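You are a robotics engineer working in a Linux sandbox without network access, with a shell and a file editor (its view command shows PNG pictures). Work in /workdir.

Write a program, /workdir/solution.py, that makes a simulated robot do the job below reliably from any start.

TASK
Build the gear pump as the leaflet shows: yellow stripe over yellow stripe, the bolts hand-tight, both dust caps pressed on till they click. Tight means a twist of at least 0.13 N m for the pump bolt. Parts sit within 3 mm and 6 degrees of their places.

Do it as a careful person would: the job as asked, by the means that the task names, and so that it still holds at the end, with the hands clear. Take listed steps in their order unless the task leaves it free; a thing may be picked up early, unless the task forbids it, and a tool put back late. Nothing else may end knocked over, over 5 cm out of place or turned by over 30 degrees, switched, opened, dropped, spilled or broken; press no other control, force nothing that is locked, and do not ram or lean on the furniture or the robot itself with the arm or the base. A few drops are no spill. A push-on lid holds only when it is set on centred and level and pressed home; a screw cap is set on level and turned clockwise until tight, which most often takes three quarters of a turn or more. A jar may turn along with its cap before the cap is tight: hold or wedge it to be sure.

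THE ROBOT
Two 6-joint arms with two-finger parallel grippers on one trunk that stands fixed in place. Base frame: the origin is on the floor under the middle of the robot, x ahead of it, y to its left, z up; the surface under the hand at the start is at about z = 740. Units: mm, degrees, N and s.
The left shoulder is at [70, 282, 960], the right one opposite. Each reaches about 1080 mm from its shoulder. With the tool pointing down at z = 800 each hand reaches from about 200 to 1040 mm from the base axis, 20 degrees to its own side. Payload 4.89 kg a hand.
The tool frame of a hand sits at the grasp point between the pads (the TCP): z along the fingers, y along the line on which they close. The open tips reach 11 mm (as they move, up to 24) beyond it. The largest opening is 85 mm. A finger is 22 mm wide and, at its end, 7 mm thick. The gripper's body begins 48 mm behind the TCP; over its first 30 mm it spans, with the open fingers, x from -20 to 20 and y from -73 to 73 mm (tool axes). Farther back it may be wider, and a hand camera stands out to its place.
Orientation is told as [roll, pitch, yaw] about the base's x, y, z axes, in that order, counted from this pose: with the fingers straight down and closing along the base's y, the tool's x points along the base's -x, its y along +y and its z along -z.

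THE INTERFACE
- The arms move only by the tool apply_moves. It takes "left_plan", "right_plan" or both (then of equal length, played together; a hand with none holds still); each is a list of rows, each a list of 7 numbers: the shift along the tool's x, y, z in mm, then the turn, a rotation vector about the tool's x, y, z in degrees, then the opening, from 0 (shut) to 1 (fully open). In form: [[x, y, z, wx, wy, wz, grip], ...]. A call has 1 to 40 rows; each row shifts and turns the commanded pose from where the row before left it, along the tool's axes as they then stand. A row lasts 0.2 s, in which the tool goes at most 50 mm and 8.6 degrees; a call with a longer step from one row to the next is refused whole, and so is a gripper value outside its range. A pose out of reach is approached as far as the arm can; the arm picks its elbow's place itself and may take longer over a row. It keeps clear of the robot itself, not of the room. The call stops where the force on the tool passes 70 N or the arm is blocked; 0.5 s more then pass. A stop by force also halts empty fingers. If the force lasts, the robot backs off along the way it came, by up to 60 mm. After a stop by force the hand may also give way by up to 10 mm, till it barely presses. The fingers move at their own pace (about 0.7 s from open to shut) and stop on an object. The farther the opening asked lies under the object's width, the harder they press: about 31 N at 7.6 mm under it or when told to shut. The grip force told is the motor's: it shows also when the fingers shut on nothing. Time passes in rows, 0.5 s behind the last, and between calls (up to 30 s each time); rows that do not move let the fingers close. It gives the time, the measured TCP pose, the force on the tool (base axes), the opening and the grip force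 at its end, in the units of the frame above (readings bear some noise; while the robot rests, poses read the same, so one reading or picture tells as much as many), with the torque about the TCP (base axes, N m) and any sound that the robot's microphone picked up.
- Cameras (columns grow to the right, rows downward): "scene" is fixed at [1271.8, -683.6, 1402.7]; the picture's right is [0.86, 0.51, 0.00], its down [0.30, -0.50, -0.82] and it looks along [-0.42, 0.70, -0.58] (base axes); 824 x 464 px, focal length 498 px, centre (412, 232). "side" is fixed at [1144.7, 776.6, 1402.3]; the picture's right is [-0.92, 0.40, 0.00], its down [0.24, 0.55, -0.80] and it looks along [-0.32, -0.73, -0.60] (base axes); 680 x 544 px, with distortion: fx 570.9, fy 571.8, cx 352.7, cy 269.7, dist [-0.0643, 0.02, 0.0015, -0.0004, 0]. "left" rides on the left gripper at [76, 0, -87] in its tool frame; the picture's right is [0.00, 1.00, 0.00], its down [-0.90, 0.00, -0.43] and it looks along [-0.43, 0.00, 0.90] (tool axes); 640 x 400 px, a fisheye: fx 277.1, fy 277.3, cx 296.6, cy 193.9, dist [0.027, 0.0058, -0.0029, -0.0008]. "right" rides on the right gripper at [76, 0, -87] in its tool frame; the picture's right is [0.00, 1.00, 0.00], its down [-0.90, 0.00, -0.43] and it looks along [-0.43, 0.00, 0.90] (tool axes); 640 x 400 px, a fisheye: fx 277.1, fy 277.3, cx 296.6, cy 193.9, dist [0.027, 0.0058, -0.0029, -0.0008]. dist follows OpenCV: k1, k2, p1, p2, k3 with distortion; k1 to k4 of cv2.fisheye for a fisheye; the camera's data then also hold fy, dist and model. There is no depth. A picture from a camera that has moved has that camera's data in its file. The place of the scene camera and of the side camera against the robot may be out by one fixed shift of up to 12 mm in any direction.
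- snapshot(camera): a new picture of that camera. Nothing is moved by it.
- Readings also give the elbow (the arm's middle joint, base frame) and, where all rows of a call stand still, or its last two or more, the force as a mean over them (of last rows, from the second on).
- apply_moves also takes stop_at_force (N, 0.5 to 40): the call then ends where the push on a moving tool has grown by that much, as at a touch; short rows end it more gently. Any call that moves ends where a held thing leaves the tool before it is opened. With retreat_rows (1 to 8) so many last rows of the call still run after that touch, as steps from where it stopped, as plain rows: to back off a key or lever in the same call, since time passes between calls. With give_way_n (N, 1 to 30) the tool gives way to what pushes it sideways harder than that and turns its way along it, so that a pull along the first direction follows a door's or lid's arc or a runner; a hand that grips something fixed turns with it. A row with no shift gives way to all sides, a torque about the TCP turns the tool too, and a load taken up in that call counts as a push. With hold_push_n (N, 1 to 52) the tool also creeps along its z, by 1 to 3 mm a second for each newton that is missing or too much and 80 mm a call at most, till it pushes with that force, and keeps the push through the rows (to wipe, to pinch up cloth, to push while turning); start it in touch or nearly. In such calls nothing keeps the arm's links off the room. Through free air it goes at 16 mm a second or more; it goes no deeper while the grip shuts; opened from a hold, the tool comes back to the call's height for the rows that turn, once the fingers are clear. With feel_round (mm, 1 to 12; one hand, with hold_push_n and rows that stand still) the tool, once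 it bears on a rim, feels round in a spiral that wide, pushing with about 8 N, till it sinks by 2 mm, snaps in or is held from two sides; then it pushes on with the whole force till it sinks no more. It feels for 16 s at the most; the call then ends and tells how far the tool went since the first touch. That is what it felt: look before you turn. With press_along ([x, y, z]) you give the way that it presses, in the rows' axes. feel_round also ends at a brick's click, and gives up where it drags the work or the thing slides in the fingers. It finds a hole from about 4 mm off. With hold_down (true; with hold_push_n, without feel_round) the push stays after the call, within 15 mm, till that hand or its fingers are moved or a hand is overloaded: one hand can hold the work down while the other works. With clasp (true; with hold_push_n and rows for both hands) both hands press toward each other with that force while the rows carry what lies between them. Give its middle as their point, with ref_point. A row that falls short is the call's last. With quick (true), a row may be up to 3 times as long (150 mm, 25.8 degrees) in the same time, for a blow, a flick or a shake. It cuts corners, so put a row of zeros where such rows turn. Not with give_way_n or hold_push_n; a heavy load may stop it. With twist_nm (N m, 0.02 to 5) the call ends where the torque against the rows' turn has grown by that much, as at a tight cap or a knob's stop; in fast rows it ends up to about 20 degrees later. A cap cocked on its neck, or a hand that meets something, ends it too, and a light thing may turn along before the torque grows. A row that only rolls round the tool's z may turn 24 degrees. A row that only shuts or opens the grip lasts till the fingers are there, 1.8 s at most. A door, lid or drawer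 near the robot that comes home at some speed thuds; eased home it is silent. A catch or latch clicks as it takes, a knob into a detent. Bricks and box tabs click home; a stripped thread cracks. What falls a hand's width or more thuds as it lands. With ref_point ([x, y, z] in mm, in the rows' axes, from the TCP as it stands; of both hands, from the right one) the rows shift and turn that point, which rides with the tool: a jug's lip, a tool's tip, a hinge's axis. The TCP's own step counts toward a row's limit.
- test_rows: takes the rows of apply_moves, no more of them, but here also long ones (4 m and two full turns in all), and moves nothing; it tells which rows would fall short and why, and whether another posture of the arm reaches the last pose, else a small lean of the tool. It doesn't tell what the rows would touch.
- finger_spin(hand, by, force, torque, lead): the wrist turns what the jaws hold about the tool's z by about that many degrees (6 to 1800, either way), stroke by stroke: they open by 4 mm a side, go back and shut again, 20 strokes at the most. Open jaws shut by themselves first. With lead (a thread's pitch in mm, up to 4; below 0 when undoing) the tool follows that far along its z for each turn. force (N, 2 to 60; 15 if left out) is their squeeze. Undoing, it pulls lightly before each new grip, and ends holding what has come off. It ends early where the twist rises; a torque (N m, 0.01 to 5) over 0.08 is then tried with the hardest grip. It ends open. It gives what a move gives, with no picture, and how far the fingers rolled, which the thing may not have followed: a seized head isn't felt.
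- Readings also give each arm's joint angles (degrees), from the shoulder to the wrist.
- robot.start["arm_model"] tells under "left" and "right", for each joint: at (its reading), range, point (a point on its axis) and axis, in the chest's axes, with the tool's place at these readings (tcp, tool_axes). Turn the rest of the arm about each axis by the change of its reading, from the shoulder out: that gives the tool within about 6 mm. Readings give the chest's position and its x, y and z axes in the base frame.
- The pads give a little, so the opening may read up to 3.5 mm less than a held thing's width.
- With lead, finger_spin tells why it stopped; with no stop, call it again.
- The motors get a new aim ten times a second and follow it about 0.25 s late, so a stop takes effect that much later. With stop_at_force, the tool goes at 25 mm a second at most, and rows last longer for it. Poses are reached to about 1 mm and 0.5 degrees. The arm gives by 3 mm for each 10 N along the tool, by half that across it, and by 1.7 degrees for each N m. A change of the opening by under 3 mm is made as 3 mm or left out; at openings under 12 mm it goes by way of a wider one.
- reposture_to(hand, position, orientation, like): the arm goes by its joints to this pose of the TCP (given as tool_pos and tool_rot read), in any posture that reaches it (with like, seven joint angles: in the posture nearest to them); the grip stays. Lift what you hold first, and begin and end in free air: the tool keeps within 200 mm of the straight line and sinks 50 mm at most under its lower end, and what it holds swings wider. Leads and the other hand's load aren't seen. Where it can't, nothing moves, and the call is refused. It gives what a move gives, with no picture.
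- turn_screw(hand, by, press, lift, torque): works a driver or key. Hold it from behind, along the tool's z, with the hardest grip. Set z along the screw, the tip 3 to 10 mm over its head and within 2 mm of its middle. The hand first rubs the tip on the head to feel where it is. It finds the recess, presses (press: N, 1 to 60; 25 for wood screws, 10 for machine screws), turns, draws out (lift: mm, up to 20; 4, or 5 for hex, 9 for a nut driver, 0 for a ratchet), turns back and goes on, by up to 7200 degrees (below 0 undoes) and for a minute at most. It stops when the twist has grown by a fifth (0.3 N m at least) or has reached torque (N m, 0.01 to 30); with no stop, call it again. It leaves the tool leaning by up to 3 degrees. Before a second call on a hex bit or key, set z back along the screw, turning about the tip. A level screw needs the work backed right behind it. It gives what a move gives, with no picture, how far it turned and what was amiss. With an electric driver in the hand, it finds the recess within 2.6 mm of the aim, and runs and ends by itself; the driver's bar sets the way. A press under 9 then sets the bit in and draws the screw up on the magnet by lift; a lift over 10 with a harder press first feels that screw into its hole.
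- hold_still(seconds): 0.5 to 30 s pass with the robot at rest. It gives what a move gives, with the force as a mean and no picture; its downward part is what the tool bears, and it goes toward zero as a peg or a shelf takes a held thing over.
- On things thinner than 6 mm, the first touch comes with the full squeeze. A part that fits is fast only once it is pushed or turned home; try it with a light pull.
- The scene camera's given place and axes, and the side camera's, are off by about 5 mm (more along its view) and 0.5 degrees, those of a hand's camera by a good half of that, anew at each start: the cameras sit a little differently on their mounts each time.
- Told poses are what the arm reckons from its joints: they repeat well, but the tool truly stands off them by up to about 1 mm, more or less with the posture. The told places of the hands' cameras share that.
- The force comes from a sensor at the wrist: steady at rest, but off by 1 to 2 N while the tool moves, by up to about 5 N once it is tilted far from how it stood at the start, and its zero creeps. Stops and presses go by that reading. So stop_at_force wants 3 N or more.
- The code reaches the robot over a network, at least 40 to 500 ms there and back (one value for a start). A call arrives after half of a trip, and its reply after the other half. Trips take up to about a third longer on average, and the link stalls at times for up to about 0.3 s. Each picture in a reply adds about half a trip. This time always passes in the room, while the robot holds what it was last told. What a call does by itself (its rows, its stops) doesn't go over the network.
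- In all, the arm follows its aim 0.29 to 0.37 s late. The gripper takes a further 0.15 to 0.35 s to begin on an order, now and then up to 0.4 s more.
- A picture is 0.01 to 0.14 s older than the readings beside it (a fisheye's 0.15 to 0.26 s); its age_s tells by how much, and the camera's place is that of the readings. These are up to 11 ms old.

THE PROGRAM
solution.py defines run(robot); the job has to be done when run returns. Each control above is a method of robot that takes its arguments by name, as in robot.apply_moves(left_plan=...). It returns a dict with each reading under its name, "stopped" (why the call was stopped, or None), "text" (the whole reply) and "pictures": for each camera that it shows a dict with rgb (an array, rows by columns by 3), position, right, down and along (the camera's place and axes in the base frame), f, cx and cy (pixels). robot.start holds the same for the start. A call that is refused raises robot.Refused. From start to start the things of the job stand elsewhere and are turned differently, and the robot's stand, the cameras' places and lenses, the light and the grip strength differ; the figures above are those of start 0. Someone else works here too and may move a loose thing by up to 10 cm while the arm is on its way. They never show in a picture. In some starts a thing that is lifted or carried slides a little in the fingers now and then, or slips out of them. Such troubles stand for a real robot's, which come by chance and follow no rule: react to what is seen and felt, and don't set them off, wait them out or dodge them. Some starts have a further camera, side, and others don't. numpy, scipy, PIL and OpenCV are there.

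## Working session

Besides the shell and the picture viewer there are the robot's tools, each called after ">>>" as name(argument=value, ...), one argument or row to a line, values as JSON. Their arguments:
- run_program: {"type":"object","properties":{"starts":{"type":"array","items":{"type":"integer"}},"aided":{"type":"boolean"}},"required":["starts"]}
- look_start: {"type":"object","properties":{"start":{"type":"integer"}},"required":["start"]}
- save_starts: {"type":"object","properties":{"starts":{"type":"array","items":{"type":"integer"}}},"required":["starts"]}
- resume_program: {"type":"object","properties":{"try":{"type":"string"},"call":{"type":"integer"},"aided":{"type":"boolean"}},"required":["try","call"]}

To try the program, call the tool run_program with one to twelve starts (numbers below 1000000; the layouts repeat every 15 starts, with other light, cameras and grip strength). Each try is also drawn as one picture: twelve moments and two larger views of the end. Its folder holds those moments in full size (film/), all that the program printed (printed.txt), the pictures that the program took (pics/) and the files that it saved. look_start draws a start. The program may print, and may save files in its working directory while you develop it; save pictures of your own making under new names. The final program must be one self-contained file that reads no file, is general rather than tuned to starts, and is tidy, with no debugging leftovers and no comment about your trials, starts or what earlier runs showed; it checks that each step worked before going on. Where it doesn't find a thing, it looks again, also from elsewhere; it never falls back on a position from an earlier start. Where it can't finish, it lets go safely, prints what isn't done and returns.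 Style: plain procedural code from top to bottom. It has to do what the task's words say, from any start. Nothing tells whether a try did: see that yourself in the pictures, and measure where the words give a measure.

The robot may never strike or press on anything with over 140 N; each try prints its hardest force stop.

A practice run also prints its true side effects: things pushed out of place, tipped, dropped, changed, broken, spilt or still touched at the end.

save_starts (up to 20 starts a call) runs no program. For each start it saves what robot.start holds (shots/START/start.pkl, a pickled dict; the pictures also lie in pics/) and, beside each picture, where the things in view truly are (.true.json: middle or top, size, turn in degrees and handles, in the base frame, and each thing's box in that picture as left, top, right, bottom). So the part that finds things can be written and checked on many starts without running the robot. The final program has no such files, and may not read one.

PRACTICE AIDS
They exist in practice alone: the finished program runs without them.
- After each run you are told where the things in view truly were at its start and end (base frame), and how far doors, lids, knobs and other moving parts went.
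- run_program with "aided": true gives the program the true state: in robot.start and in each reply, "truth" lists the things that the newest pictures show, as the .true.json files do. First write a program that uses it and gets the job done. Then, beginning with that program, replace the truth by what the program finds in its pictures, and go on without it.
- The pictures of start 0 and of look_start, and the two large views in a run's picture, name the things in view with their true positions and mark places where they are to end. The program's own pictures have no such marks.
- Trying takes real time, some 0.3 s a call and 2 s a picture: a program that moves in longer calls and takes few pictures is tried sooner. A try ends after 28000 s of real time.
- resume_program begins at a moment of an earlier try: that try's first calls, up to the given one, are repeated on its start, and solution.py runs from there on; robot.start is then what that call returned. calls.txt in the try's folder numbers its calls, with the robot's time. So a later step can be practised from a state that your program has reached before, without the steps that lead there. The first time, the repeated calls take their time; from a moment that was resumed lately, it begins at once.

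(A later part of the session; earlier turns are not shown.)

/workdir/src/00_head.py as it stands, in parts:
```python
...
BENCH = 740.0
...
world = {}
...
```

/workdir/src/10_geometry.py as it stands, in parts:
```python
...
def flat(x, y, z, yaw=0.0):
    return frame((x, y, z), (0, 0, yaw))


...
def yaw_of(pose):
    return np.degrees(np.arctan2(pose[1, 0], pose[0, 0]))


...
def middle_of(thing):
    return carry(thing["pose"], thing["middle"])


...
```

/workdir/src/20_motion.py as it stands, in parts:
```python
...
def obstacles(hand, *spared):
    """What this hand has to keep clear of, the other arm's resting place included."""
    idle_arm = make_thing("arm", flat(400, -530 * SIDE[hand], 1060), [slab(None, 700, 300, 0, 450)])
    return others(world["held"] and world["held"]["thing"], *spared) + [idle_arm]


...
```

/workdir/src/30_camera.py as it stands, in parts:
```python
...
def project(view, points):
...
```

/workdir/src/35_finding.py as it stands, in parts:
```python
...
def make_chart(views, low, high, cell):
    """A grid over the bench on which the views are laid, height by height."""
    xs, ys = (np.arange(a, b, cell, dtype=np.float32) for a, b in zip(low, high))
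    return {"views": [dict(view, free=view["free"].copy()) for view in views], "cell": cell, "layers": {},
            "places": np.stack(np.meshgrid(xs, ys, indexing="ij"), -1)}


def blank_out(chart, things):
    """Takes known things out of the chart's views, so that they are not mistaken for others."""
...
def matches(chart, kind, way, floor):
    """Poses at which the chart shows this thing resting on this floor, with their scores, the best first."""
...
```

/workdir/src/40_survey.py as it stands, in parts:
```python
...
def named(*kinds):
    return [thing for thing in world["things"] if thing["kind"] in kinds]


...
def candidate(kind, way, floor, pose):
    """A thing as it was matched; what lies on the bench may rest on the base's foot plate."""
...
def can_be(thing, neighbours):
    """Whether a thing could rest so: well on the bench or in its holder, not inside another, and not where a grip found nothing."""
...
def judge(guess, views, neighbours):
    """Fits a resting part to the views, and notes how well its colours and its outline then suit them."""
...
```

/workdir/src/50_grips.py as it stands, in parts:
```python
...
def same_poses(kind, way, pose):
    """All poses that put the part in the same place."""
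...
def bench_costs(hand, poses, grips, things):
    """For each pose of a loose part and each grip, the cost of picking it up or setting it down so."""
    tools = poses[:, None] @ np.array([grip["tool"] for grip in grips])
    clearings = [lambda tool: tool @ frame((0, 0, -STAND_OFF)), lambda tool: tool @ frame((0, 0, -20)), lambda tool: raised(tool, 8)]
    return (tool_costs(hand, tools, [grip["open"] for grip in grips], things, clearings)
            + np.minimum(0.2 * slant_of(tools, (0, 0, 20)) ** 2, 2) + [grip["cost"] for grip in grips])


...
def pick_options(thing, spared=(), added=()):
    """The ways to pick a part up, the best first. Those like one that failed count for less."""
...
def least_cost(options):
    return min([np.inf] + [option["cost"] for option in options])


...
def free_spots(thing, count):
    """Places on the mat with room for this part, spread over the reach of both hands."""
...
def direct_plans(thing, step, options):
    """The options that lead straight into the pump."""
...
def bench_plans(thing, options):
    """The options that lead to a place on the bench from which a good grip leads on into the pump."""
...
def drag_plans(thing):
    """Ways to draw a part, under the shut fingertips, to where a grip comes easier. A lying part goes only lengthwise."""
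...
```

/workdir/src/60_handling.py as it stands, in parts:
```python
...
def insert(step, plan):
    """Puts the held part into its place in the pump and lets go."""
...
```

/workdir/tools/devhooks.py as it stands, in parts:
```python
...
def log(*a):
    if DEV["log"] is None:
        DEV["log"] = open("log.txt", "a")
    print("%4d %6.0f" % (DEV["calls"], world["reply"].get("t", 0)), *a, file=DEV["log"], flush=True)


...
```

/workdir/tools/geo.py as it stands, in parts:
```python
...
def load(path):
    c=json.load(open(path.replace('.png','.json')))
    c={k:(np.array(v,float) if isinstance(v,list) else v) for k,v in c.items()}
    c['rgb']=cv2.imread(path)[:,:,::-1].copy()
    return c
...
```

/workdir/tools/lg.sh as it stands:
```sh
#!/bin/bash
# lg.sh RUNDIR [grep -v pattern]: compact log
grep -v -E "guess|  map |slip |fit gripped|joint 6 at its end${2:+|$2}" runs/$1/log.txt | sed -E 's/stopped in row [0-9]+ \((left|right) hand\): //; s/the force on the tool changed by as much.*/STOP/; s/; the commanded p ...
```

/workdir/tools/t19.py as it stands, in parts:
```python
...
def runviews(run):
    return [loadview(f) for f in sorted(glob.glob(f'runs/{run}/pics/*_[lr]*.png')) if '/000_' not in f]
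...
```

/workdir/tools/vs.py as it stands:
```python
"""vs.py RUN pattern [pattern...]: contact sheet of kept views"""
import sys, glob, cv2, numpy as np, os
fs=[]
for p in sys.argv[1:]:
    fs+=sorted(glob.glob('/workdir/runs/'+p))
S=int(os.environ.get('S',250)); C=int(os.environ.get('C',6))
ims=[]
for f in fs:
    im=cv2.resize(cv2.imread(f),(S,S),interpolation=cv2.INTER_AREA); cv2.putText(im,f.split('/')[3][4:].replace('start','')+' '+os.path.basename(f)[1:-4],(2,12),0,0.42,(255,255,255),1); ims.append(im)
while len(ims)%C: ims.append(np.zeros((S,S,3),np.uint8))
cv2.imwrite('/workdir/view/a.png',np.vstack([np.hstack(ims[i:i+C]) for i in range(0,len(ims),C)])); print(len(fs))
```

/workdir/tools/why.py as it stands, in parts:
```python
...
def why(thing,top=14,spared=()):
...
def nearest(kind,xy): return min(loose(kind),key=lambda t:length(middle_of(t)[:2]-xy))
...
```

View /workdir/runs/027_start16/film.png

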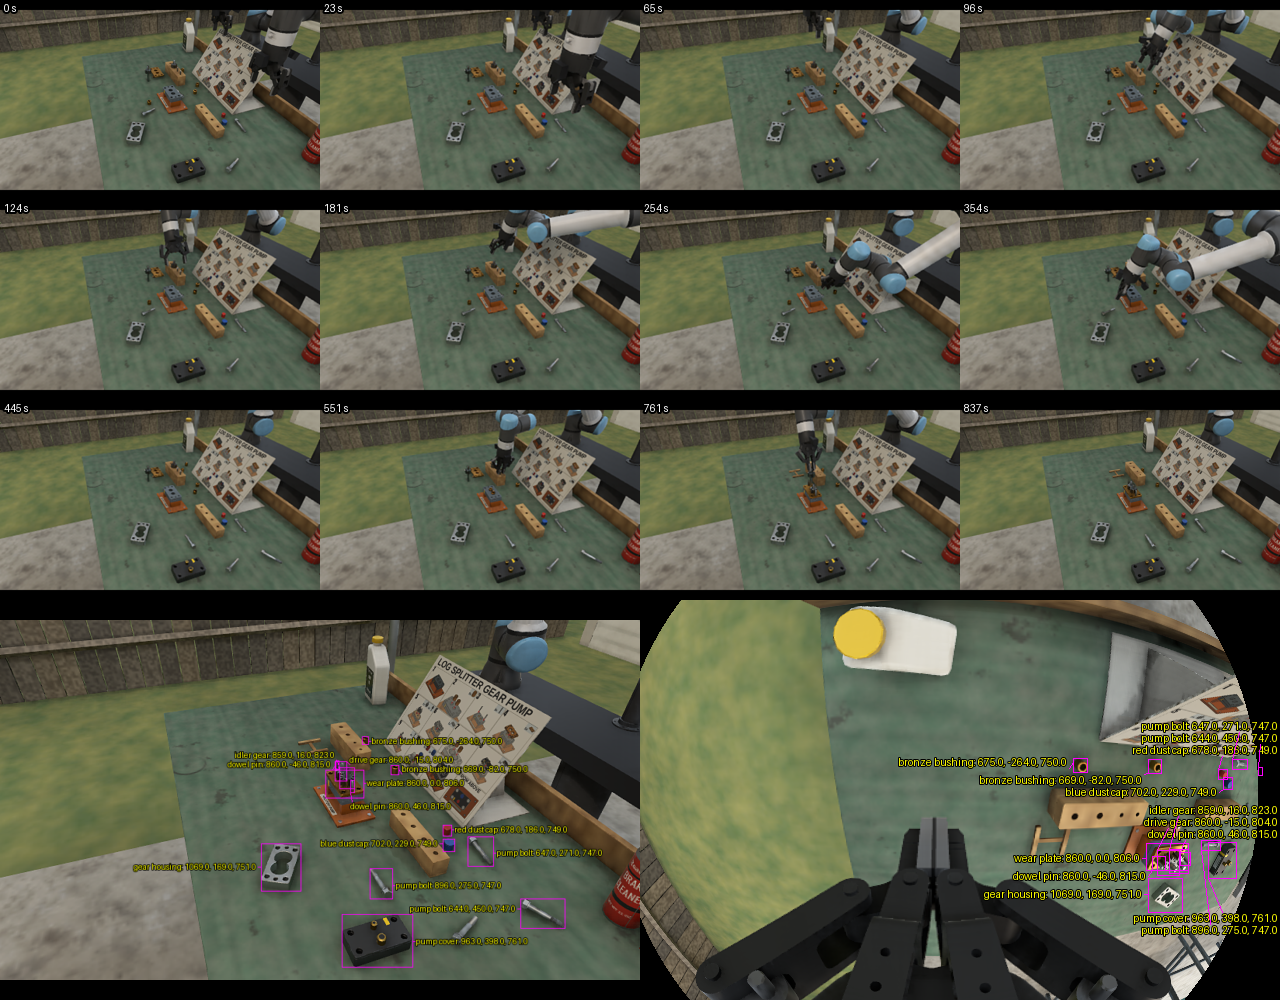

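```bash
cd /workdir && cat > tools/t23.py <<'E'
import sys; sys.path.insert(0,'/workdir/tools')
from why import *
for s in (16,18,24,26):
    d=pickle.load(open(f'runs/027_start{s}/wmap.pkl','rb')); world.update(d[0])
    print(s,world['bench'].ravel())
    for c in named('clutter'):
        print('  ',[ (tuple((p['middle']-p['half'])[:2].round().astype(int).tolist()),tuple((p['middle']+p['half']+(0,0,740)).round().astype(int).tolist())) for p in c['pieces']][::2])
d=pickle.load(open(f'runs/027_start18/wmap.pkl','rb')); world.update(d[0])
why(nearest('bushing',[1103,-200]),8)
E
python tools/t23.py; cat tools/t19.py; python - <<'E'
import json
print([ (t['name'],t.get('centre'),t.get('size')) for t in json.load(open('/workdir/shots/1/pics/000_scene.true.json'))['things'] if t['name'] not in ('pump bolt','bronze bushing')])
E
```

```text
16 [ 446. -682. 1238.  686.]
   [((445, -651), (537, -493, 788)), ((453, -651), (537, -495, 872)), ((463, -651), (531, -495, 920)), ((467, -651), (523, -497, 962))]
   [((445, 463), (545, 679, 752)), ((445, 463), (541, 671, 770)), ((445, 463), (541, 663, 788)), ((445, 463), (541, 655, 806)), ((445, 463), (541, 645, 824)), ((445, 463), (541, 635, 842)), ((445, 463), (541, 627, 854)), ((445, 463), (541, 619, 866)), ((445, 463), (541, 611, 878)), ((445, 463), (541, 603, 890)), ((445, 467), (537, 599, 920)), ((445, 467), (535, 575, 932)), ((445, 469), (531, 549, 944)), ((447, 471), (519, 547, 956)), ((447, 477), (511, 543, 992))]
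18 [ 446. -586. 1238.  788.]
   [((445, -515), (537, -393, 752)), ((445, -507), (537, -393, 878)), ((445, -507), (535, -401, 902)), ((445, -505), (529, -409, 926)), ((445, -505), (525, -419, 950)), ((445, -501), (519, -429, 968)), ((445, -495), (507, -441, 980)), ((445, -491), (497, -441, 992))]
   [((445, 561), (541, 787, 896)), ((445, 561), (533, 787, 938))]
24 [ 446. -640. 1238.  734.]
   [((445, -583), (535, -445, 752)), ((445, -575), (535, -445, 878)), ((445, -567), (533, -449, 908)), ((445, -559), (527, -455, 938)), ((445, -551), (521, -461, 962)), ((445, -549), (519, -475, 974)), ((445, -543), (515, -483, 992))]
   [((445, 511), (541, 731, 758)), ((445, 511), (539, 721, 776)), ((445, 511), (539, 713, 788)), ((445, 511), (539, 703, 806)), ((445, 511), (539, 693, 824)), ((445, 511), (537, 683, 842)), ((445, 511), (537, 675, 854)), ((445, 511), (537, 667, 866)), ((445, 511), (537, 659, 878)), ((445, 511), (537, 651, 890)), ((445, 511), (537, 643, 902)), ((445, 511), (535, 633, 920)), ((445, 511), (533, 625, 932)), ((445, 511), (529, 615, 956)), ((445, 511), (521, 615, 992))]
26 [ 446. -688. 1238.  686.]
   [((447, -651), (537, -495, 890)), ((447, -651), (529, -495, 938)), ((447, -651), (525, -505, 992))]
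   [((445, 461), (547, 677, 752)), ((445, 463), (541, 669, 770)), ((445, 463), (541, 659, 794)), ((445, 463), (539, 649, 818)), ((445, 463), (539, 641, 830)), ((445, 463), (539, 631, 848)), ((445, 463), (539, 623, 860)), ((445, 463), (539, 615, 872)), ((445, 463), (539, 605, 890)), ((445, 463), (539, 593, 902)), ((445, 467), (535, 581, 926)), ((447, 469), (525, 575, 950)), ((449, 473), (513, 575, 974)), ((449, 483), (511, 575, 992))]
bushing [1103.65 -198.93  750.  ] axis [0. 0. 1.] 16
  -0.8 right bench 0 z [ 0.77 -0.1  -0.63] x [-0.62  0.08 -0.78] w 20 cost 3.6 [  8.  90.  16. 156. 102.  10.]
  -0.8 right clutter 0 z [ 0.73 -0.1  -0.68] x [-0.68  0.09 -0.73] w 20 cost 3.5 [  7.  91.  11. 148. 101.  10.]
  -3.4 right clutter 0 z [ 0.78 -0.1  -0.62] x [ 0.61 -0.08  0.79] w 20 cost 0.7 [   8.   93.   11.  155.  102. -171.]
  -3.4 right clutter 0 z [ 0.78 -0.1  -0.62] x [ 0.61 -0.08  0.79] w 20 cost 2.2 [   8.   93.   11.  155.  102. -171.]
  -4.3 right bench 0 z [ 0.78 -0.1  -0.62] x [-0.61  0.08 -0.79] w 20 cost 0.7 [  8.  93.  11. 155. 102.   9.]
  -4.3 right bench 0 z [ 0.78 -0.1  -0.62] x [-0.61  0.08 -0.79] w 20 cost 2.2 [  8.  93.  11. 155. 102.   9.]
  -7.0 right clutter 0 z [ 0.68  0.   -0.73] x [-0.73 -0.   -0.68] w 20 cost 3.5 [  6.  90.  12. 145.  94.   4.]
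  -10.8 right bench 0 z [ 0.81 -0.11 -0.57] x [-0.57  0.07 -0.82] w 20 cost 3.7 [  8.  91.  18. 163. 103.   9.]
from dev import *
def runviews(run):
    return [loadview(f) for f in sorted(glob.glob(f'runs/{run}/pics/*_[lr]*.png')) if '/000_' not in f]
if __name__=='__main__':
  for run in ('024_start7','024_start8'):
    world.update(pickle.load(open(f'runs/{run}/wmap.pkl','rb'))[0])
    vs=runviews(run)[:22]
    for t in named('clutter'): print(middle_of(t),t['pieces'][0]['half'],yaw_of(t['pose']))
    for sel in ([11,12,13,14]+list(range(15,22)),[12]+list(range(15,22)),list(range(15,22))):
        ch=make_chart([vs[i] for i in sel],(440,-780),(600,-540),2)
        zs=np.arange(742,1000,4)
        occ=np.array([ndimage.binary_opening(layer(ch,'no mat',z)>0.6,iterations=2) for z in zs])
        top=740+4*np.cumprod(occ,0).sum(0)
        top2=740+4*(len(zs)-np.argmax(occ[::-1],0))*occ.any(0)
        print(run,sel[:4]); print('     ',ch['places'][0,30:100:4,1])
        for i in range(12,52,6): print(ch['places'][i,0,0],top[i,30:100:4])
[('dowel pin', [750.0, -181.0, 799.0], [8.0, 8.0, 50.0]), ('dowel pin', [750.0, -141.0, 799.0], [8.0, 8.0, 50.0]), ('drive gear', [911.0, -225.0, 790.0], [36.0, 34.0, 100.0]), ('idler gear', [750.0, -231.0, 813.0], [36.0, 34.0, 62.0]), ('wear plate', [838.0, -290.0, 753.0], [108.0, 58.0, 8.0]), ('gear housing', [1087.0, 161.0, 751.0], [108.0, 58.0, 22.0]), ('pump cover', [963.0, 398.0, 761.0], [108.0, 58.0, 42.0]), ('blue dust cap', [702.0, 229.0, 749.0], [23.0, 23.0, 18.0]), ('red dust cap', [678.0, 186.0, 749.0], [18.0, 18.0, 18.0])]
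```

```bash
cd /workdir && ls runs/027_start16/pics | head -40 | tr '\n' ' '; python - <<'E'
import sys; sys.path.insert(0,'/workdir/tools')
import cv2, glob, numpy as np
fs=sorted(glob.glob('/workdir/runs/027_start16/pics/*_left.png'))[:5]
ims=[cv2.imread(f) for f in fs[1:3]]+[cv2.resize(cv2.imread('/workdir/runs/027_start16/pics/000_scene.png'),(640,400))]+[cv2.imread(sorted(glob.glob('/workdir/runs/027_start18/pics/*_right.png'))[2])]
cv2.imwrite('/tmp/a.png',np.vstack([np.hstack(ims[:2]),np.hstack(ims[2:])]))
E
```

```text
000_left.json 000_left.png 000_right.json 000_right.png 000_scene.json 000_scene.png 000_side.json 000_side.png 003_left.json 003_left.png 007_left.json 007_left.png 011_left.json 011_left.png 015_left.json 015_left.png 019_left.json 019_left.png 023_left.json 023_left.png 026_left.json 026_left.png 030_left.json 030_left.png 036_right.json 036_right.png 039_right.json 039_right.png 043_right.json 043_right.png 047_right.json 047_right.png 051_right.json 051_right.png 055_right.json 055_right.png 058_right.json 058_right.png 062_right.json 062_right.png 
```

View /tmp/a.png

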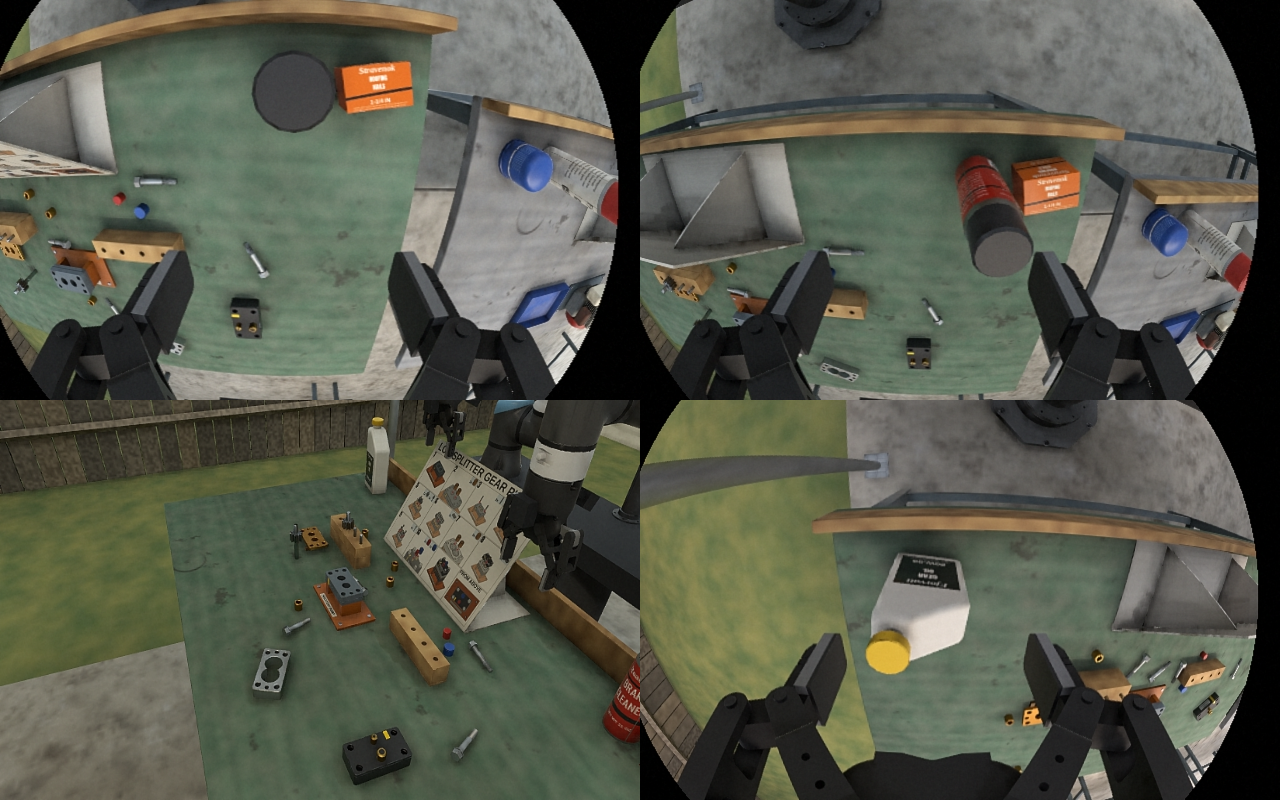

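```bash
cd /workdir && for d in runs/027_*; do if grep -q "plan drag" $d/log.txt; then echo "== $d"; grep -v guess $d/log.txt | grep -A4 -E "plan drag" | cut -c1-150; fi; done; grep -h leant runs/027_*/log.txt; cat tools/x_drag.py; ls runs | grep 026; grep -v guess runs/026_*/log.txt | cut -c1-200 | tail -30
```

```text
== runs/027_start16
 106    202   plan drag housing [1086.96  161.78  751.  ] left [-95.26  55.     0.  ] cost 7.6
 109    220    drag: moved 2.0 0.6 true [1087.  161.  751.]
 111    224    !! {'the left upper arm leant on something, up to 17 N': ''}
 115    240   plan bolt [794.53 -44.86 747.78] left tilt 32 cost 5.3 lying [626.   482.91 744.6 ]
 119    256    close in 55.0 lying [794.21 -44.76 747.78] moved 0.5 0.2 true [794. -45. 747.]
--
 149    337   plan drag bolt [994.74  42.88 747.78] left [-28.29  -9.99   0.  ] cost 7.4
 154    356    drag: moved 0.5 0.0 true [995.  43. 747.]
 160    373   plan bolt [966.98  33.94 747.78] left tilt 33 cost 5.8 lying [895.  237.  744.6]
 163    389    close in 55.0 lying [989.6   37.18 747.78] moved 23.8 4.7 true [990.  37. 747.]
 163    389   plan bolt [989.6   37.18 747.78] left tilt 33 cost 10.0 lying [895.  237.  744.6]
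== runs/027_start20
 112    243   plan drag bolt [1010.84   80.91  747.78] left [-58.67  12.58   0.  ] cost 5.4
 115    255    drag: moved 0.1 0.1 true [924. 164. 747.]
 121    273   plan bolt [1011.58   77.8   747.78] left tilt 32 cost 4.7 lying [601.   217.09 744.6 ]
 124    293    close in 55.0 lying [1011.3    75.23  747.78] moved 1.4 5.9 true [924. 164. 747.]
 124    293   plan drag bolt [1011.3    75.23  747.78] left [-58.95  11.16   0.  ] cost 5.2
 127    311    drag: moved 8.5 0.6 true [924. 164. 747.]
 127    311   plan bolt [1019.66   73.52  747.78] left tilt 40 cost 5.5 lying [620.  288.  744.6]
 130    329    close in 55.0 lying [1020.07   73.4   747.78] moved 0.4 0.3 true [924. 164. 747.]
 133    335    close in 22 lying [1019.93   73.12  747.78] moved 0.5 0.0 true [924. 164. 747.]
== runs/027_start23
 105    192   plan drag housing [1007.49  -70.73  751.  ] right [-15.   -25.98   0.  ] cost 7.8
 109    218    drag: moved 0.3 0.1 true [1008.  -71.  751.]
 115    233   TROUBLE no grip on the housing @ move_part>plan_move
 116    242   TROUBLE no grip on the housing @ move_part>plan_move
 117    251   TROUBLE no grip on the housing @ move_part>plan_move
--
 282    641   plan drag housing [992.07 -95.34 751.  ] left [ 0. 60.  0.] cost 12.3
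 287    660    drag: moved 22.4 12.6 true [997. -75. 751.]
 287    660   plan drag housing [996.76 -73.45 751.  ] left [-15.    25.98   0.  ] cost 11.1
 290    670    drag: moved 1.0 0.3 true [997. -75. 751.]
 296    685   plan housing [982.07 -53.41 751.  ] left tilt 36 cost 10.1 None [859.94 -99.47 809.74]
 299    690    not seen [982.07 -53.41 751.  ] true [982. -55. 751.]
 317    724   plan housing [982.2  -54.52 751.  ] left tilt 36 cost 10.0 None [859.94 -99.47 809.74]
== runs/027_start26
 105    207   plan drag cover [1031.6    42.45  761.  ] left [-51.96  30.     0.  ] cost 6.3
 108    225    drag: moved 0.8 0.3 true [1032.   42.  761.]
 115    252 STEP 0 bushing cpu 48
 115    252   plan bushing [770.11 -16.39 750.  ] right tilt 10 cost 1.6 None [860.17 -14.33 790.37]
 120    269    close in 55.0 upright [770.21 -16.07 750.  ] moved 0.3 0.0 true [770. -17. 750.]
== runs/027_start29
 105    196   plan drag bolt [1006.89   26.33  747.78] left [-29.25  -6.65   0.  ] cost 7.8
 108    210    drag: moved 2.5 2.5 true [1007.   28.  747.]
 114    225   plan bolt [979.5   18.7  747.78] left tilt 32 cost 5.1 lying [587.09 444.   744.6 ]
 117    240    close in 55.0 lying [976.23  19.68 747.78] moved 3.2 0.6 true [976.  21. 747.]
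 120    245    close in 22 lying [976.34  19.58 747.78] moved 3.1 0.7 true [976.  21. 747.]
 111    224    !! {'the left upper arm leant on something, up to 17 N': ''}
 272    537    !! {'the right upper arm leant on something, up to 5 N': ''}


def told(thing):
    T = DEV["truth"]
    T = T.get("things", []) if isinstance(T, dict) else T
    T = [t for t in T if NAMES.get(t.get("name"), t.get("name")) == thing["kind"]]
    return min(T, key=lambda t: length(np.array(t["centre"]) - middle_of(thing))) if T else None


def drag(hand, thing, point, az, tilt, shift, push, width=0):
    try:
        tool = tips_at(flat(*point[:2], 0, az), tilt, point[2], width, 11 * np.cos(np.radians(tilt)) / np.cos(np.radians(tilt)))
        world["grip"][hand] = width
        travel(hand, raised(tool, 25))
        look(hand); a = told(thing)
        left = feel(hand, raised(tool, -12), 4, 1.5)
        f0 = force_on(hand)
        ok = play(hand, [world["aim"][hand]] * 8 + between(world["aim"][hand], shifted(world["aim"][hand], shift), 3), hold_push_n=push, press_along=(-world["aim"][hand][2, :3]).tolist())
        f1 = force_on(hand)
        play(hand, between(world["aim"][hand], raised(world["aim"][hand], 35), 3))
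        look(hand); b = told(thing)
        log("RES", thing["kind"], "push", push, "shift", shift, "left %.1f" % left, f0, f1, ok, a and (a["centre"], a["yaw"], a["tilt"]), b and (b["centre"], b["yaw"], b["tilt"]))
        if a and b:
            thing["pose"] = shifted(turned(thing["pose"], (b["yaw"] - a["yaw"]) * UP * (thing["kind"] in PLATES), middle_of(thing)), (np.array(b["centre"]) - a["centre"]) * (1, 1, 0))
    except Trouble as e:
        log("skip", thing["kind"], e)


def build():
    resumed()
    near = lambda kind, xy: min(loose(kind), key=lambda t: length(middle_of(t)[:2] - xy))
    cover, housing = named("cover")[0], named("housing")[0]
    for push, shift in ((6, (0, 30, 0)), (12, (0, 30, 0)), (12, (-30, 0, 0)), (20, (-30, 0, 0))):
        corners = carry(cover["pose"], [(x, y, 28) for x in (-33, 33) for y in (-22, 22)])
        drag("left", cover, corners[corners[:, 0].argmin()], -10, 40, shift, push)
    for push, shift in ((6, (0, 30, 0)), (12, (-30, 0, 0))):
        corners = carry(housing["pose"], [(x, y, 22) for x in (-30, 30) for y in (-24, 24)])
        drag("left", housing, corners[corners[:, 0].argmin()], -15, 40, shift, push)
    bolt = near("bolt", (938, -268))
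    for shift in ((0, -20, 0), (20, 0, 0)):
        drag("right", bolt, middle_of(bolt) + 5 * UP, 10, 40, shift, 6)
    bushing = near("bushing", (863, -234))
    for push, shift in ((5, (0, 20, 0)), (10, (20, 0, 0))):
        drag("right", bushing, middle_of(bushing) + 10 * UP, 10, 40, shift, push)
026_start7
 123    214 resumed /workdir/runs/024_start7/wmap.pkl
 131    234 RES cover push 6 shift (0, 30, 0) left 11.7 [ 1.3  0.7 -1.2] [ 0.8 -3.5  5. ] True ([903.0, 193.0, 761.0], -59.0, 0) ([902.0, 219.0, 761.0], -63.0, 0)
 140    251 RES cover push 12 shift (0, 30, 0) left 11.6 [ 0.8  0.7 -0.1] [-0.1 -6.3 12.1] True ([902.0, 219.0, 761.0], -63.0, 0) ([902.0, 246.0, 761.0], -63.0, 0)
 149    268 RES cover push 12 shift (-30, 0, 0) left 11.4 [ 0.8 -0.1 -0.9] [ 7.   0.5 10.7] True ([902.0, 246.0, 761.0], -63.0, 0) ([875.0, 249.0, 761.0], -60.0, 0)
 158    286 RES cover push 20 shift (-30, 0, 0) left 11.6 [ 0.9 -0.4 -1. ] [ 9.  -0.3 20.5] True ([875.0, 249.0, 761.0], -60.0, 0) ([846.0, 250.0, 761.0], -60.0, 0)
 159    289 skip housing the arm fell short
 167    305 RES housing push 12 shift (-30, 0, 0) left 11.6 [ 0.6  0.6 -0.4] [ 6.6 -0.2 12.5] True ([981.0, 1.0, 751.0], 139.0, 0) ([953.0, 1.0, 751.0], 139.0, 0)
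 177    331 RES bolt push 6 shift (0, -20, 0) left 11.4 [1.3 0.1 0.8] [1.1 2.  5.8] True ([938.0, -268.0, 747.0], -5.0, 85) ([939.0, -288.0, 747.0], -5.0, 85)
 186    348 RES bolt push 6 shift (20, 0, 0) left 11.4 [ 1.  -0.1  1.4] [0.8 0.2 0.5] True ([939.0, -288.0, 747.0], -5.0, 85) ([942.0, -288.0, 747.0], 8.0, 85)
 194    365 RES bushing push 5 shift (0, 20, 0) left 17.8 [1.7 0.2 2. ] [-2.9 -6.2  5.2] True ([863.0, -234.0, 750.0], 175.0, 0) ([863.0, -234.0, 750.0], 175.0, 0)
 203    380 RES bushing push 10 shift (20, 0, 0) left 18.8 [0.9 0.2 0.4] [-4.4 -1.4 10.1] True ([863.0, -234.0, 750.0], 175.0, 0) ([863.0, -234.0, 750.0], 175.0, 0)
 205    386 END 17 left; pics 18 cpu 1
```

```bash
cd /workdir && grep guess runs/027_start16/log.txt | awk '$1==115' | cut -c1-130; cat > tools/t24.py <<'E'
import sys; sys.path.insert(0,'/workdir/tools')
from why import *
d=pickle.load(open('runs/027_start16/w07.pkl','rb')); world.update(d[0])
h=named('housing')[0]; print(middle_of(h),yaw_of(h['pose']))
o=pick_options(h); print([(x['hand'],round(x['cost'],1),x['grip']['width'],x['grip']['final']) for x in o[:10]])
p=drag_plans(h); print(len(p),least_cost(p))
print(len(bench_plans(h,o)),len(direct_plans(h,world['steps'][0],o)))
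why(h,5)
E
python tools/t24.py; python tools/vs.py '027_start16/v011*'
```

```text
[992.54 216.35 751.  ] 61.2849591894121
[('left', np.float64(3.9), 22.3, False), ('left', np.float64(3.9), 22.3, False), ('left', np.float64(3.9), 22.3, False), ('left', np.float64(3.9), 22.3, False), ('left', np.float64(4.0), 22.3, False), ('left', np.float64(4.0), 22.3, False), ('left', np.float64(4.0), 22.3, False), ('left', np.float64(4.0), 22.3, False), ('left', np.float64(4.1), 22.3, False), ('left', np.float64(4.1), 22.3, False)]
23 3.722764192981007
0 0
housing [992.54 216.35 751.  ] axis [0. 0. 1.] 80
  32.0 left leaflet 0 z [ 0.64 -0.35 -0.68] x [ 0.6  -0.33  0.73] w 22.3 cost 3.5 [  1.  66.  67. 176.  70. 161.]
  32.0 left leaflet 0 z [ 0.59 -0.32 -0.74] x [ 0.65 -0.36  0.67] w 22.3 cost 3.4 [  2.  65.  65. 168.  72. 159.]
  32.0 left leaflet 0 z [ 0.52 -0.28 -0.81] x [ 0.71 -0.39  0.59] w 22.3 cost 3.3 [  3.  64.  61. 158.  75. 158.]
  32.0 left leaflet 0 z [ 0.44 -0.24 -0.87] x [ 0.76 -0.42  0.5 ] w 22.3 cost 3.2 [  3.  64.  56. 148.  78. 158.]
  32.0 left leaflet 0 z [ 0.44 -0.24 -0.87] x [-0.76  0.42 -0.5 ] w 22.3 cost 3.2 [ -2.  68.  48. 142.  75. -27.]
2
```

```bash
cd /workdir && cat >> tools/t24.py <<'E'
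print(free_spots(h,10))
print(len(o),[(x['hand'],x['grip']['width']) for x in o if x['grip']['final']])
rests=[flat(x,y,BENCH,yaw) for x,y in free_spots(h,10) for yaw in range(0,360,30)]
poses=np.concatenate([same_poses('housing','upright',r) for r in rests])
c=bench_costs('left',poses,[dict(x['grip'],cost=0) for x in o[:8]],obstacles('left',h)); print(c.min(0))
for t in world['things']: print(t['kind'],middle_of(t))
E
python tools/t24.py | tail -45
```

```text
23 3.722764192981007
0 0
housing [992.54 216.35 751.  ] axis [0. 0. 1.] 80
  32.0 left leaflet 0 z [ 0.64 -0.35 -0.68] x [ 0.6  -0.33  0.73] w 22.3 cost 3.5 [  1.  66.  67. 176.  70. 161.]
  32.0 left leaflet 0 z [ 0.59 -0.32 -0.74] x [ 0.65 -0.36  0.67] w 22.3 cost 3.4 [  2.  65.  65. 168.  72. 159.]
  32.0 left leaflet 0 z [ 0.52 -0.28 -0.81] x [ 0.71 -0.39  0.59] w 22.3 cost 3.3 [  3.  64.  61. 158.  75. 158.]
  32.0 left leaflet 0 z [ 0.44 -0.24 -0.87] x [ 0.76 -0.42  0.5 ] w 22.3 cost 3.2 [  3.  64.  56. 148.  78. 158.]
  32.0 left leaflet 0 z [ 0.44 -0.24 -0.87] x [-0.76  0.42 -0.5 ] w 22.3 cost 3.2 [ -2.  68.  48. 142.  75. -27.]
[[ 695. -450.]
 [ 920. -450.]
 [ 620. -375.]
 [ 795. -450.]
 [ 645. -425.]
 [ 745. -450.]
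 [ 845. -450.]
 [ 720. -450.]
 [ 670. -450.]
 [ 670. -425.]]
34 []
[inf inf inf inf inf inf inf inf]
leaflet foot [542. -16. 743.]
leaflet [554.28 -17.2  877.  ]
base [860.49   0.02 769.97]
low rack [770.41 205.86 762.5 ]
tall rack [ 749.9  -214.42  770.  ]
wear plate [859.6    0.2  805.75]
housing [992.54 216.35 751.  ]
cover [963.82 398.56 761.  ]
plate stand [ 837.78 -289.55  744.25]
clutter [ 491. -572.  866.]
clutter [495. 571. 866.]
idler gear [859.61  15.7  822.75]
dowel [859.63  46.2  814.75]
dowel [859.57 -45.8  814.75]
red cap [678.2  187.11 749.  ]
blue cap [702.25 229.82 749.  ]
bushing [ 675.6  -263.79  750.  ]
bushing [669.61 -82.09 750.  ]
bushing [859.59 -15.3  799.75]
bushing [859.61  15.7  799.75]
bolt [644.93 450.12 747.78]
bolt [799.92 430.15 747.78]
bolt [647.03 270.36 747.78]
bolt [895.   274.87 747.78]
drive gear [859.59 -15.3  803.75]
```

```bash
cd /workdir && for d in runs/02[3-7]_* runs/01[6-9]_*; do [ -f $d/log.txt ] && grep -v guess $d/log.txt | awk -v d=$d '/plan /{p=$0} /left the tool/{print d, substr(p,1,60), "| at", $1, $2, $(NF-3), $(NF-2), $(NF-1), $NF}'; done | sed -E 's/ +/ /g' | cut -c1-150; echo; tools/lg.sh 027_start27 "felt left|in hand|circle|gripped|touch" | awk '/left the tool/{f=1} f' | head -50
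```

```text
runs/027_start15 202 447 plan wear plate [ 839.67 -287.48 753. ] righ | at 215 468 None [908.1, -78.0, 870.5]
runs/027_start15 324 713 plan housing [948.67 171.57 751. ] left tilt | at 338 741 None [946.0, 67.4, 827.0]
runs/027_start15 522 1276 plan bolt [813.04 439.05 747.78] left tilt 15 | at 534 1298 None [797.7, 440.9, 792.8]
runs/027_start21 598 1659 plan red cap [716.79 240.38 749. ] left tilt | at 611 1682 None [703.2, 62.3, 783.3]
runs/027_start27 173 344 plan dowel [ 748.85 -181.01 799. ] right til | at 185 366 None [816.9, -155.1, 828.5]
runs/027_start29 461 985 plan bolt [619.88 425.07 747.78] left tilt 38 | at 473 1006 None [708.4, 400.5, 797.6]
runs/016_start0 294 661 plan bushing [ 685.71 -258.35 750. ] right t | at 307 686 measured one heard: None
runs/016_start0 311 694 plan bushing [ 976.93 -184.98 750. ] right t | at 323 718 measured one heard: None
runs/017_start0 257 548 plan housing [950.12 171.33 751. ] left tilt | at 270 573 measured one heard: None
runs/017_start0 257 548 plan housing [950.12 171.33 751. ] left tilt | at 271 577 measured one heard: None
runs/017_start0 347 750 plan cover [939.57 341.66 761. ] left tilt 20 | at 360 778 measured one heard: None
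runs/017_start0 600 1615 plan bolt [720. 450.13 747.78] left tilt 45 | at 612 1633 measured one heard: None
runs/017_start10 439 1168 plan bolt [ 620.07 -449.88 747.78] right tilt | at 451 1192 measured one heard: None
runs/017_start11 340 666 plan bushing [1035.21 -102.11 750. ] right t | at 352 682 measured one heard: thud
runs/017_start7 332 686 plan cover [903.56 193.29 761. ] left tilt 28 | at 347 714 measured one heard: None
runs/017_start8 411 965 plan bolt [875.33 103.36 747.78] left tilt 15 | at 528 1309 measured one heard: None
runs/017_start9 390 771 plan bolt [993.37 418.63 747.78] left tilt 30 | at 517 1178 measured one heard: None
runs/017_start9 390 771 plan bolt [993.37 418.63 747.78] left tilt 30 | at 525 1192 measured one heard: None

 185 366 !! apply_moves stopped: the held thing left the tool6.9, -155.1, 828.5]
 185 369 TROUBLE the arm was stopped on its way @ place_part>move_part>insert>travel
 264 510 TROUBLE no dowel is to be seen @ place_part
 335 642 TROUBLE no dowel is to be seen @ place_part
 409 784 TROUBLE no free way for the arm @ place_part>search_everywhere>confirm>looks_at>travel
 479 920 TROUBLE no dowel is to be seen @ place_part
 549 1050 TROUBLE no dowel is to be seen @ place_part
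 619 1180 TROUBLE no dowel is to be seen @ place_part
 689 1309 TROUBLE no dowel is to be seen @ place_part
 760 1440 TROUBLE no dowel is to be seen @ place_part
 830 1571 TROUBLE no dowel is to be seen @ place_part
 900 1701 TROUBLE no dowel is to be seen @ place_part
 971 1832 TROUBLE no dowel is to be seen @ place_part
1042 1964 TROUBLE no dowel is to be seen @ place_part
1112 2093 TROUBLE no dowel is to be seen @ place_part
1113 2100 TROUBLE too many attempts @ build>do_step>do_step
1114 2105 END 14 left; pics 339 cpu 135
```

```bash
cd /workdir && grep -l "leant" runs/027_*/log.txt; for d in runs/027_*; do echo -n "$d: "; grep "  map " $d/log.txt | grep -E "bushing|bolt|cap|gear|dowel" | awk '{printf "%s:%s ", substr($4,1,3), $NF}'; echo; done; python - <<'E'
import sys; sys.path.insert(0,'/workdir/tools')
from t19 import *
world.update(pickle.load(open('runs/027_start24/wmap.pkl','rb'))[0])
vs=runviews('027_start24')
print(len(vs))
sel=vs[:16]+vs[32:34]
things=[t for t in world['things'] if t['kind'] not in ('bushing','bolt','drive gear','red cap','blue cap')]
world['things']=things
ch=make_chart(sel,*world['bench'],2.5); blank_out(ch,things)
for sc,p in matches(ch,'bushing','upright',BENCH)[:8]:
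    c=candidate('bushing','upright',BENCH,p); ok=can_be(c,things); j=judge(c,sel,things)
    print('%.2f'%sc,p[:3,3],ok,'%.2f'%j['merit'])
ims=[]
for v in sel:
    uv=project(v,np.array([[940.,-10,750]]))[0]
    if 40<uv[0]<600 and 40<uv[1]<360:
        im=cv2.getRectSubPix(v['raw'][:,:,::-1].copy(),(110,110),tuple(uv)); ims.append(cv2.resize(im,(330,330),interpolation=cv2.INTER_CUBIC))
ims=ims[:12]+[ims[0]*0]*(12-len(ims))
cv2.imwrite('/tmp/a.png',np.vstack([np.hstack(ims[i:i+4]) for i in (0,4,8)]))
E
```

```text
runs/027_start16/log.txt
runs/027_start21/log.txt
runs/027_start15: idl:0.45 dow:0.28 dow:0.22 red:0.53 blu:0.62 bus:0.40 bus:0.35 bus:0.33 bus:0.32 bol:0.56 bol:0.56 bol:0.53 bol:0.51 dri:0.45 
runs/027_start16: idl:0.44 dow:0.33 dow:0.30 red:0.59 blu:0.62 bus:0.39 bus:0.36 bus:0.33 bus:0.26 bol:0.59 bol:0.56 bol:0.53 bol:0.47 dri:0.44 
runs/027_start18: idl:0.46 dow:0.31 dow:0.24 red:0.56 blu:0.56 bus:0.47 bus:0.46 bus:0.34 bus:0.29 bol:0.60 bol:0.56 bol:0.53 bol:0.45 dri:0.41 
runs/027_start19: idl:0.45 dow:0.34 dow:0.24 red:0.52 blu:0.63 bus:0.43 bus:0.39 bus:0.38 bus:0.30 bol:0.56 bol:0.55 bol:0.53 bol:0.50 dri:0.37 
runs/027_start20: idl:0.47 dow:0.35 dow:0.26 red:0.57 blu:0.62 bus:0.48 bus:0.33 bus:0.28 bus:0.28 bol:0.55 bol:0.52 bol:0.50 bol:0.43 dri:0.43 
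runs/027_start21: idl:0.45 dow:0.27 dow:0.24 red:0.58 blu:0.63 bus:0.45 bus:0.41 bus:0.40 bus:0.34 bol:0.59 bol:0.55 bol:0.53 bol:0.49 dri:0.52 
runs/027_start22: idl:0.46 dow:0.32 dow:0.22 red:0.59 blu:0.55 bus:0.36 bus:0.34 bus:0.34 bus:0.33 bol:0.56 bol:0.55 bol:0.53 bol:0.52 dri:0.39 
runs/027_start23: idl:0.43 dow:0.26 dow:0.17 red:0.58 blu:0.53 bus:0.40 bus:0.38 bus:0.35 bus:0.30 bol:0.55 bol:0.54 bol:0.52 bol:0.42 dri:0.39 
runs/027_start24: idl:0.45 dow:0.32 dow:0.31 red:0.52 blu:0.58 bus:0.30 bus:0.22 bus:0.20 bus:0.17 bol:0.52 bol:0.51 bol:0.51 bol:0.48 dri:0.41 
runs/027_start26: idl:0.44 dow:0.32 dow:0.27 red:0.53 blu:0.55 bus:0.36 bus:0.35 bus:0.33 bus:0.29 bol:0.58 bol:0.57 bol:0.51 bol:0.45 dri:0.35 
runs/027_start27: idl:0.47 dow:0.33 dow:0.32 red:0.48 blu:0.57 bus:0.28 bus:0.27 bus:0.22 bus:0.20 bol:0.55 bol:0.54 bol:0.50 bol:0.49 dri:0.48 
runs/027_start29: idl:0.46 dow:0.30 dow:0.28 red:0.57 blu:0.54 bus:0.33 bus:0.31 bus:0.29 bus:0.24 bol:0.57 bol:0.54 bol:0.53 bol:0.50 dri:0.49 
73
      guess bushing upright 740.0 [ 598.7 -188.9  750. ] 0 ev 0.21 share 0.78
0.30 [ 601. -190.  740.] True 0.16
0.23 [841.  -92.5 740. ] True 0.08
0.20 [ 903.5 -102.5  740. ] True 0.04
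0.17 [978.5 -17.5 740. ] True 0.01
0.17 [901.   0. 740.] True 0.01
```

View /tmp/a.png

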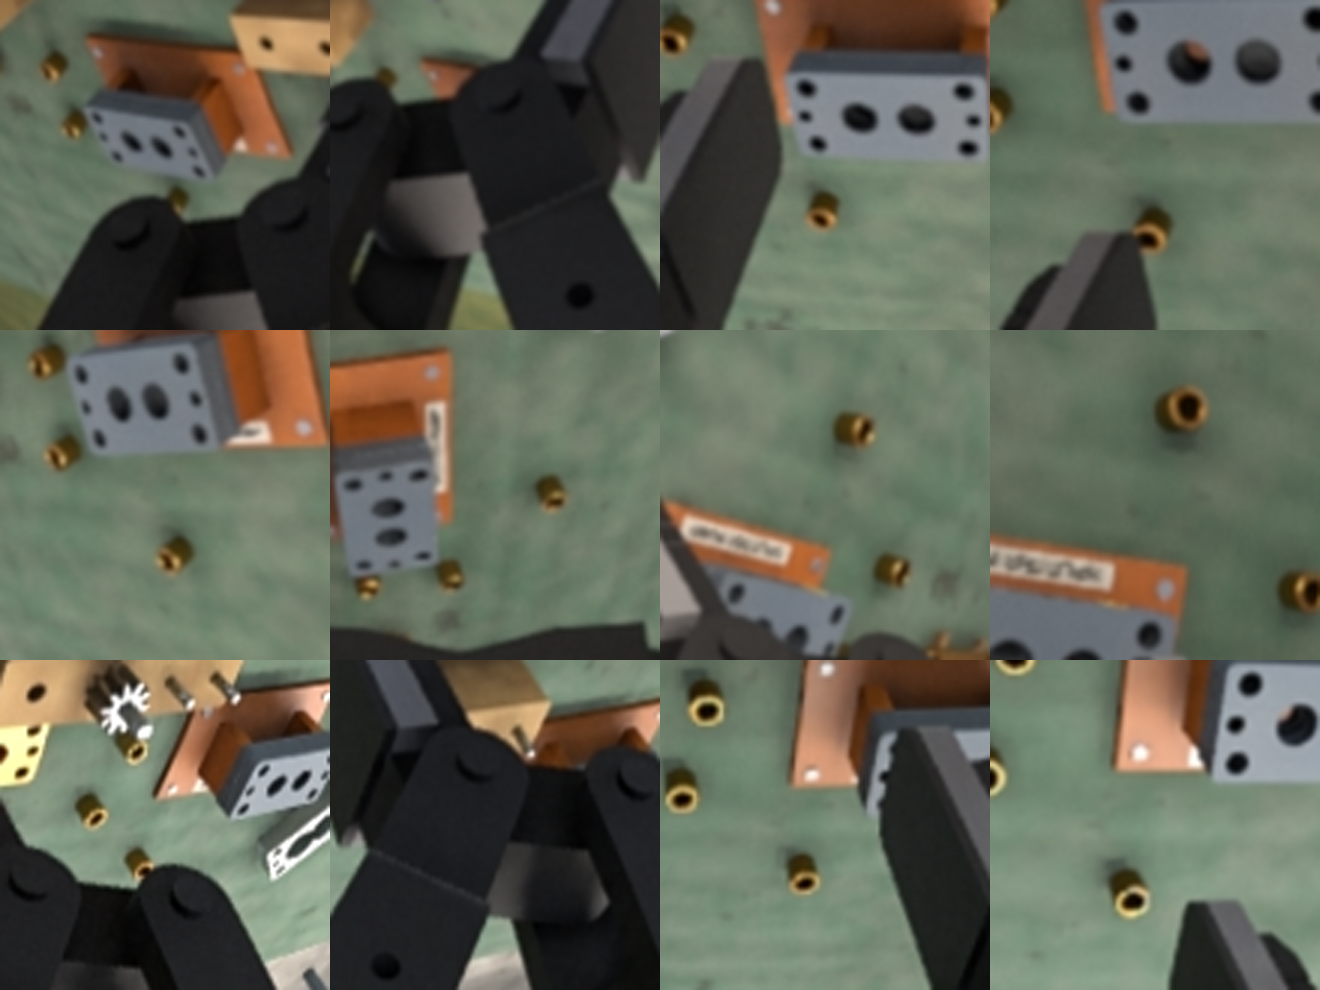

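```bash
cd /workdir && python - <<'E'
import glob,re,collections,numpy as np
R=collections.defaultdict(list); F=collections.defaultdict(list)
for f in sorted(glob.glob('runs/027_*/log.txt')):
    g=[]
    for l in open(f):
        m=re.match(r'\s*(\d+)\s+\d+\s+guess (.*?) (upright|lying|upside down) \S+ \[(.*?)\] \S+ ev (\S+) share (\S+)',l)
        if m: g.append((int(m[1]),m[2],np.array(m[4].split(),float),float(m[5]),float(m[6]))); continue
        m=re.match(r'\s*(\d+)\s+\d+\s+close in (\S+) .*?\[(.*?)\] moved',l)
        if m:
            own=[x for x in g if x[0]==int(m[1])]; p=np.array(m[3].split(),float)
            near=[x for x in own if np.linalg.norm(x[2]-p)<3]; far=[x for x in own if np.linalg.norm(x[2]-p)>15]
            if near:
                b=max(near,key=lambda x:x[3]*x[4]); R[b[1],m[2]].append((round(b[3]*b[4],2),f[14:16]))
            else: R['none',m[2]].append((0,f[14:16]+':'+m[1]))
            for x in far: F[x[1]].append(round(x[3]*x[4],2))
for k in sorted(R): v=sorted(R[k]); print(k,len(v),v[:5],'median',v[len(v)//2][0])
for k in F: print('false',k,sorted(F[k])[::-1][:8])
E
grep -v guess runs/027_start21/log.txt | grep -B8 -A3 leant | cut -c1-160
```

```text
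('blue cap', '22') 8 [(0.18, '21'), (0.34, '26'), (0.4, '29'), (0.6, '20'), (0.68, '19')] median 0.68
('blue cap', '55.0') 8 [(0.36, '21'), (0.46, '26'), (0.5, '29'), (0.76, '19'), (0.77, '15')] median 0.77
('bolt', '22') 48 [(0.18, '20'), (0.31, '21'), (0.33, '23'), (0.34, '20'), (0.37, '15')] median 0.43
('bolt', '55.0') 51 [(0.24, '20'), (0.32, '20'), (0.36, '22'), (0.36, '23'), (0.39, '15')] median 0.48
('bushing', '22') 42 [(0.11, '16'), (0.27, '26'), (0.3, '29'), (0.33, '18'), (0.38, '23')] median 0.54
('bushing', '55.0') 44 [(0.22, '24'), (0.22, '29'), (0.23, '16'), (0.37, '18'), (0.41, '23')] median 0.63
('cover', '22') 12 [(0.33, '22'), (0.34, '26'), (0.34, '29'), (0.35, '19'), (0.39, '26')] median 0.41
('cover', '55.0') 12 [(0.37, '22'), (0.42, '29'), (0.45, '26'), (0.46, '19'), (0.46, '26')] median 0.47
('dowel', '22') 24 [(0.01, '21'), (0.01, '29'), (0.03, '24'), (0.04, '16'), (0.06, '18')] median 0.14
('dowel', '55.0') 24 [(0.2, '23'), (0.23, '15'), (0.23, '15'), (0.23, '22'), (0.26, '22')] median 0.29
('drive gear', '22') 12 [(0.21, '21'), (0.24, '16'), (0.25, '19'), (0.27, '20'), (0.27, '29')] median 0.31
('drive gear', '55.0') 12 [(0.34, '15'), (0.35, '26'), (0.36, '16'), (0.36, '20'), (0.37, '19')] median 0.38
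('housing', '22') 13 [(0.3, '15'), (0.64, '18'), (0.65, '15'), (0.67, '19'), (0.72, '20')] median 0.73
('housing', '55.0') 13 [(0.32, '15'), (0.76, '15'), (0.77, '18'), (0.77, '21'), (0.78, '18')] median 0.8
('idler gear', '22') 11 [(0.23, '20'), (0.23, '21'), (0.24, '18'), (0.26, '29'), (0.27, '16')] median 0.28
('idler gear', '55.0') 11 [(0.26, '20'), (0.28, '16'), (0.29, '19'), (0.3, '26'), (0.32, '15')] median 0.32
('none', '22') 4 [(0, '23:323'), (0, '24:127'), (0, '29:158'), (0, '29:180')] median 0
('none', '55.0') 2 [(0, '23:320'), (0, '29:155')] median 0
('red cap', '22') 10 [(0.2, '22'), (0.31, '23'), (0.54, '21'), (0.55, '21'), (0.57, '29')] median 0.6
('red cap', '55.0') 10 [(0.42, '22'), (0.42, '23'), (0.56, '20'), (0.65, '15'), (0.66, '19')] median 0.66
('wear plate', '22') 12 [(0.34, '15'), (0.66, '21'), (0.67, '19'), (0.67, '26'), (0.7, '20')] median 0.73
('wear plate', '55.0') 12 [(0.38, '15'), (0.7, '21'), (0.77, '16'), (0.78, '19'), (0.78, '20')] median 0.81
false wear plate [0.12]
false housing [0.17, 0.17, 0.15, 0.14, 0.11, 0.11, 0.11, 0.1]
false bolt [0.21, 0.18, 0.18, 0.17, 0.15, 0.14, 0.14, 0.12]
false bushing [0.14]
 254    500    true in hand: world [-0.8  -0.18  0.08] tool [-0.15 -0.8  -0.14] tilt 1 
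 257    508    felt left 21.8 force [0.9 0.3 2.2] moment [-0.05  0.1   0.01] off [0.17 1.12] stopped in row 28 (right hand): the force on the tool changed by as
 260    515    felt left 0.6 force [0.3 0.4 2.3] moment [-0.06  0.03  0.02] off [ 0.   -0.14] stopped in row 18 (right hand): the force on the tool changed by a
 264    524    touch right over -0.5
 265    526 STEP 7 housing cpu 60
 265    526   plan housing [1053.83  -92.87  751.  ] right tilt 52 cost 7.4 upright [ 620. -350.  740.]
 268    533    close in 55.0 upright [1053.46  -93.66  751.  ] moved 0.9 0.1 true [1053.  -93.  751.]
 271    537    close in 22 upright [1053.32  -93.65  751.  ] moved 0.9 0.1 true [1053.  -93.  751.]
 272    537    !! {'the right upper arm leant on something, up to 5 N': ''}
 273    541    gripped 19.9 [-1.   0.7  5.4]
 275    542    fit gripped [-1.15  0.92 -1.48] share 0.95
 275    542    slip [-1.9   0.87  0.91] [-0.92 -0.1   0.72]
```

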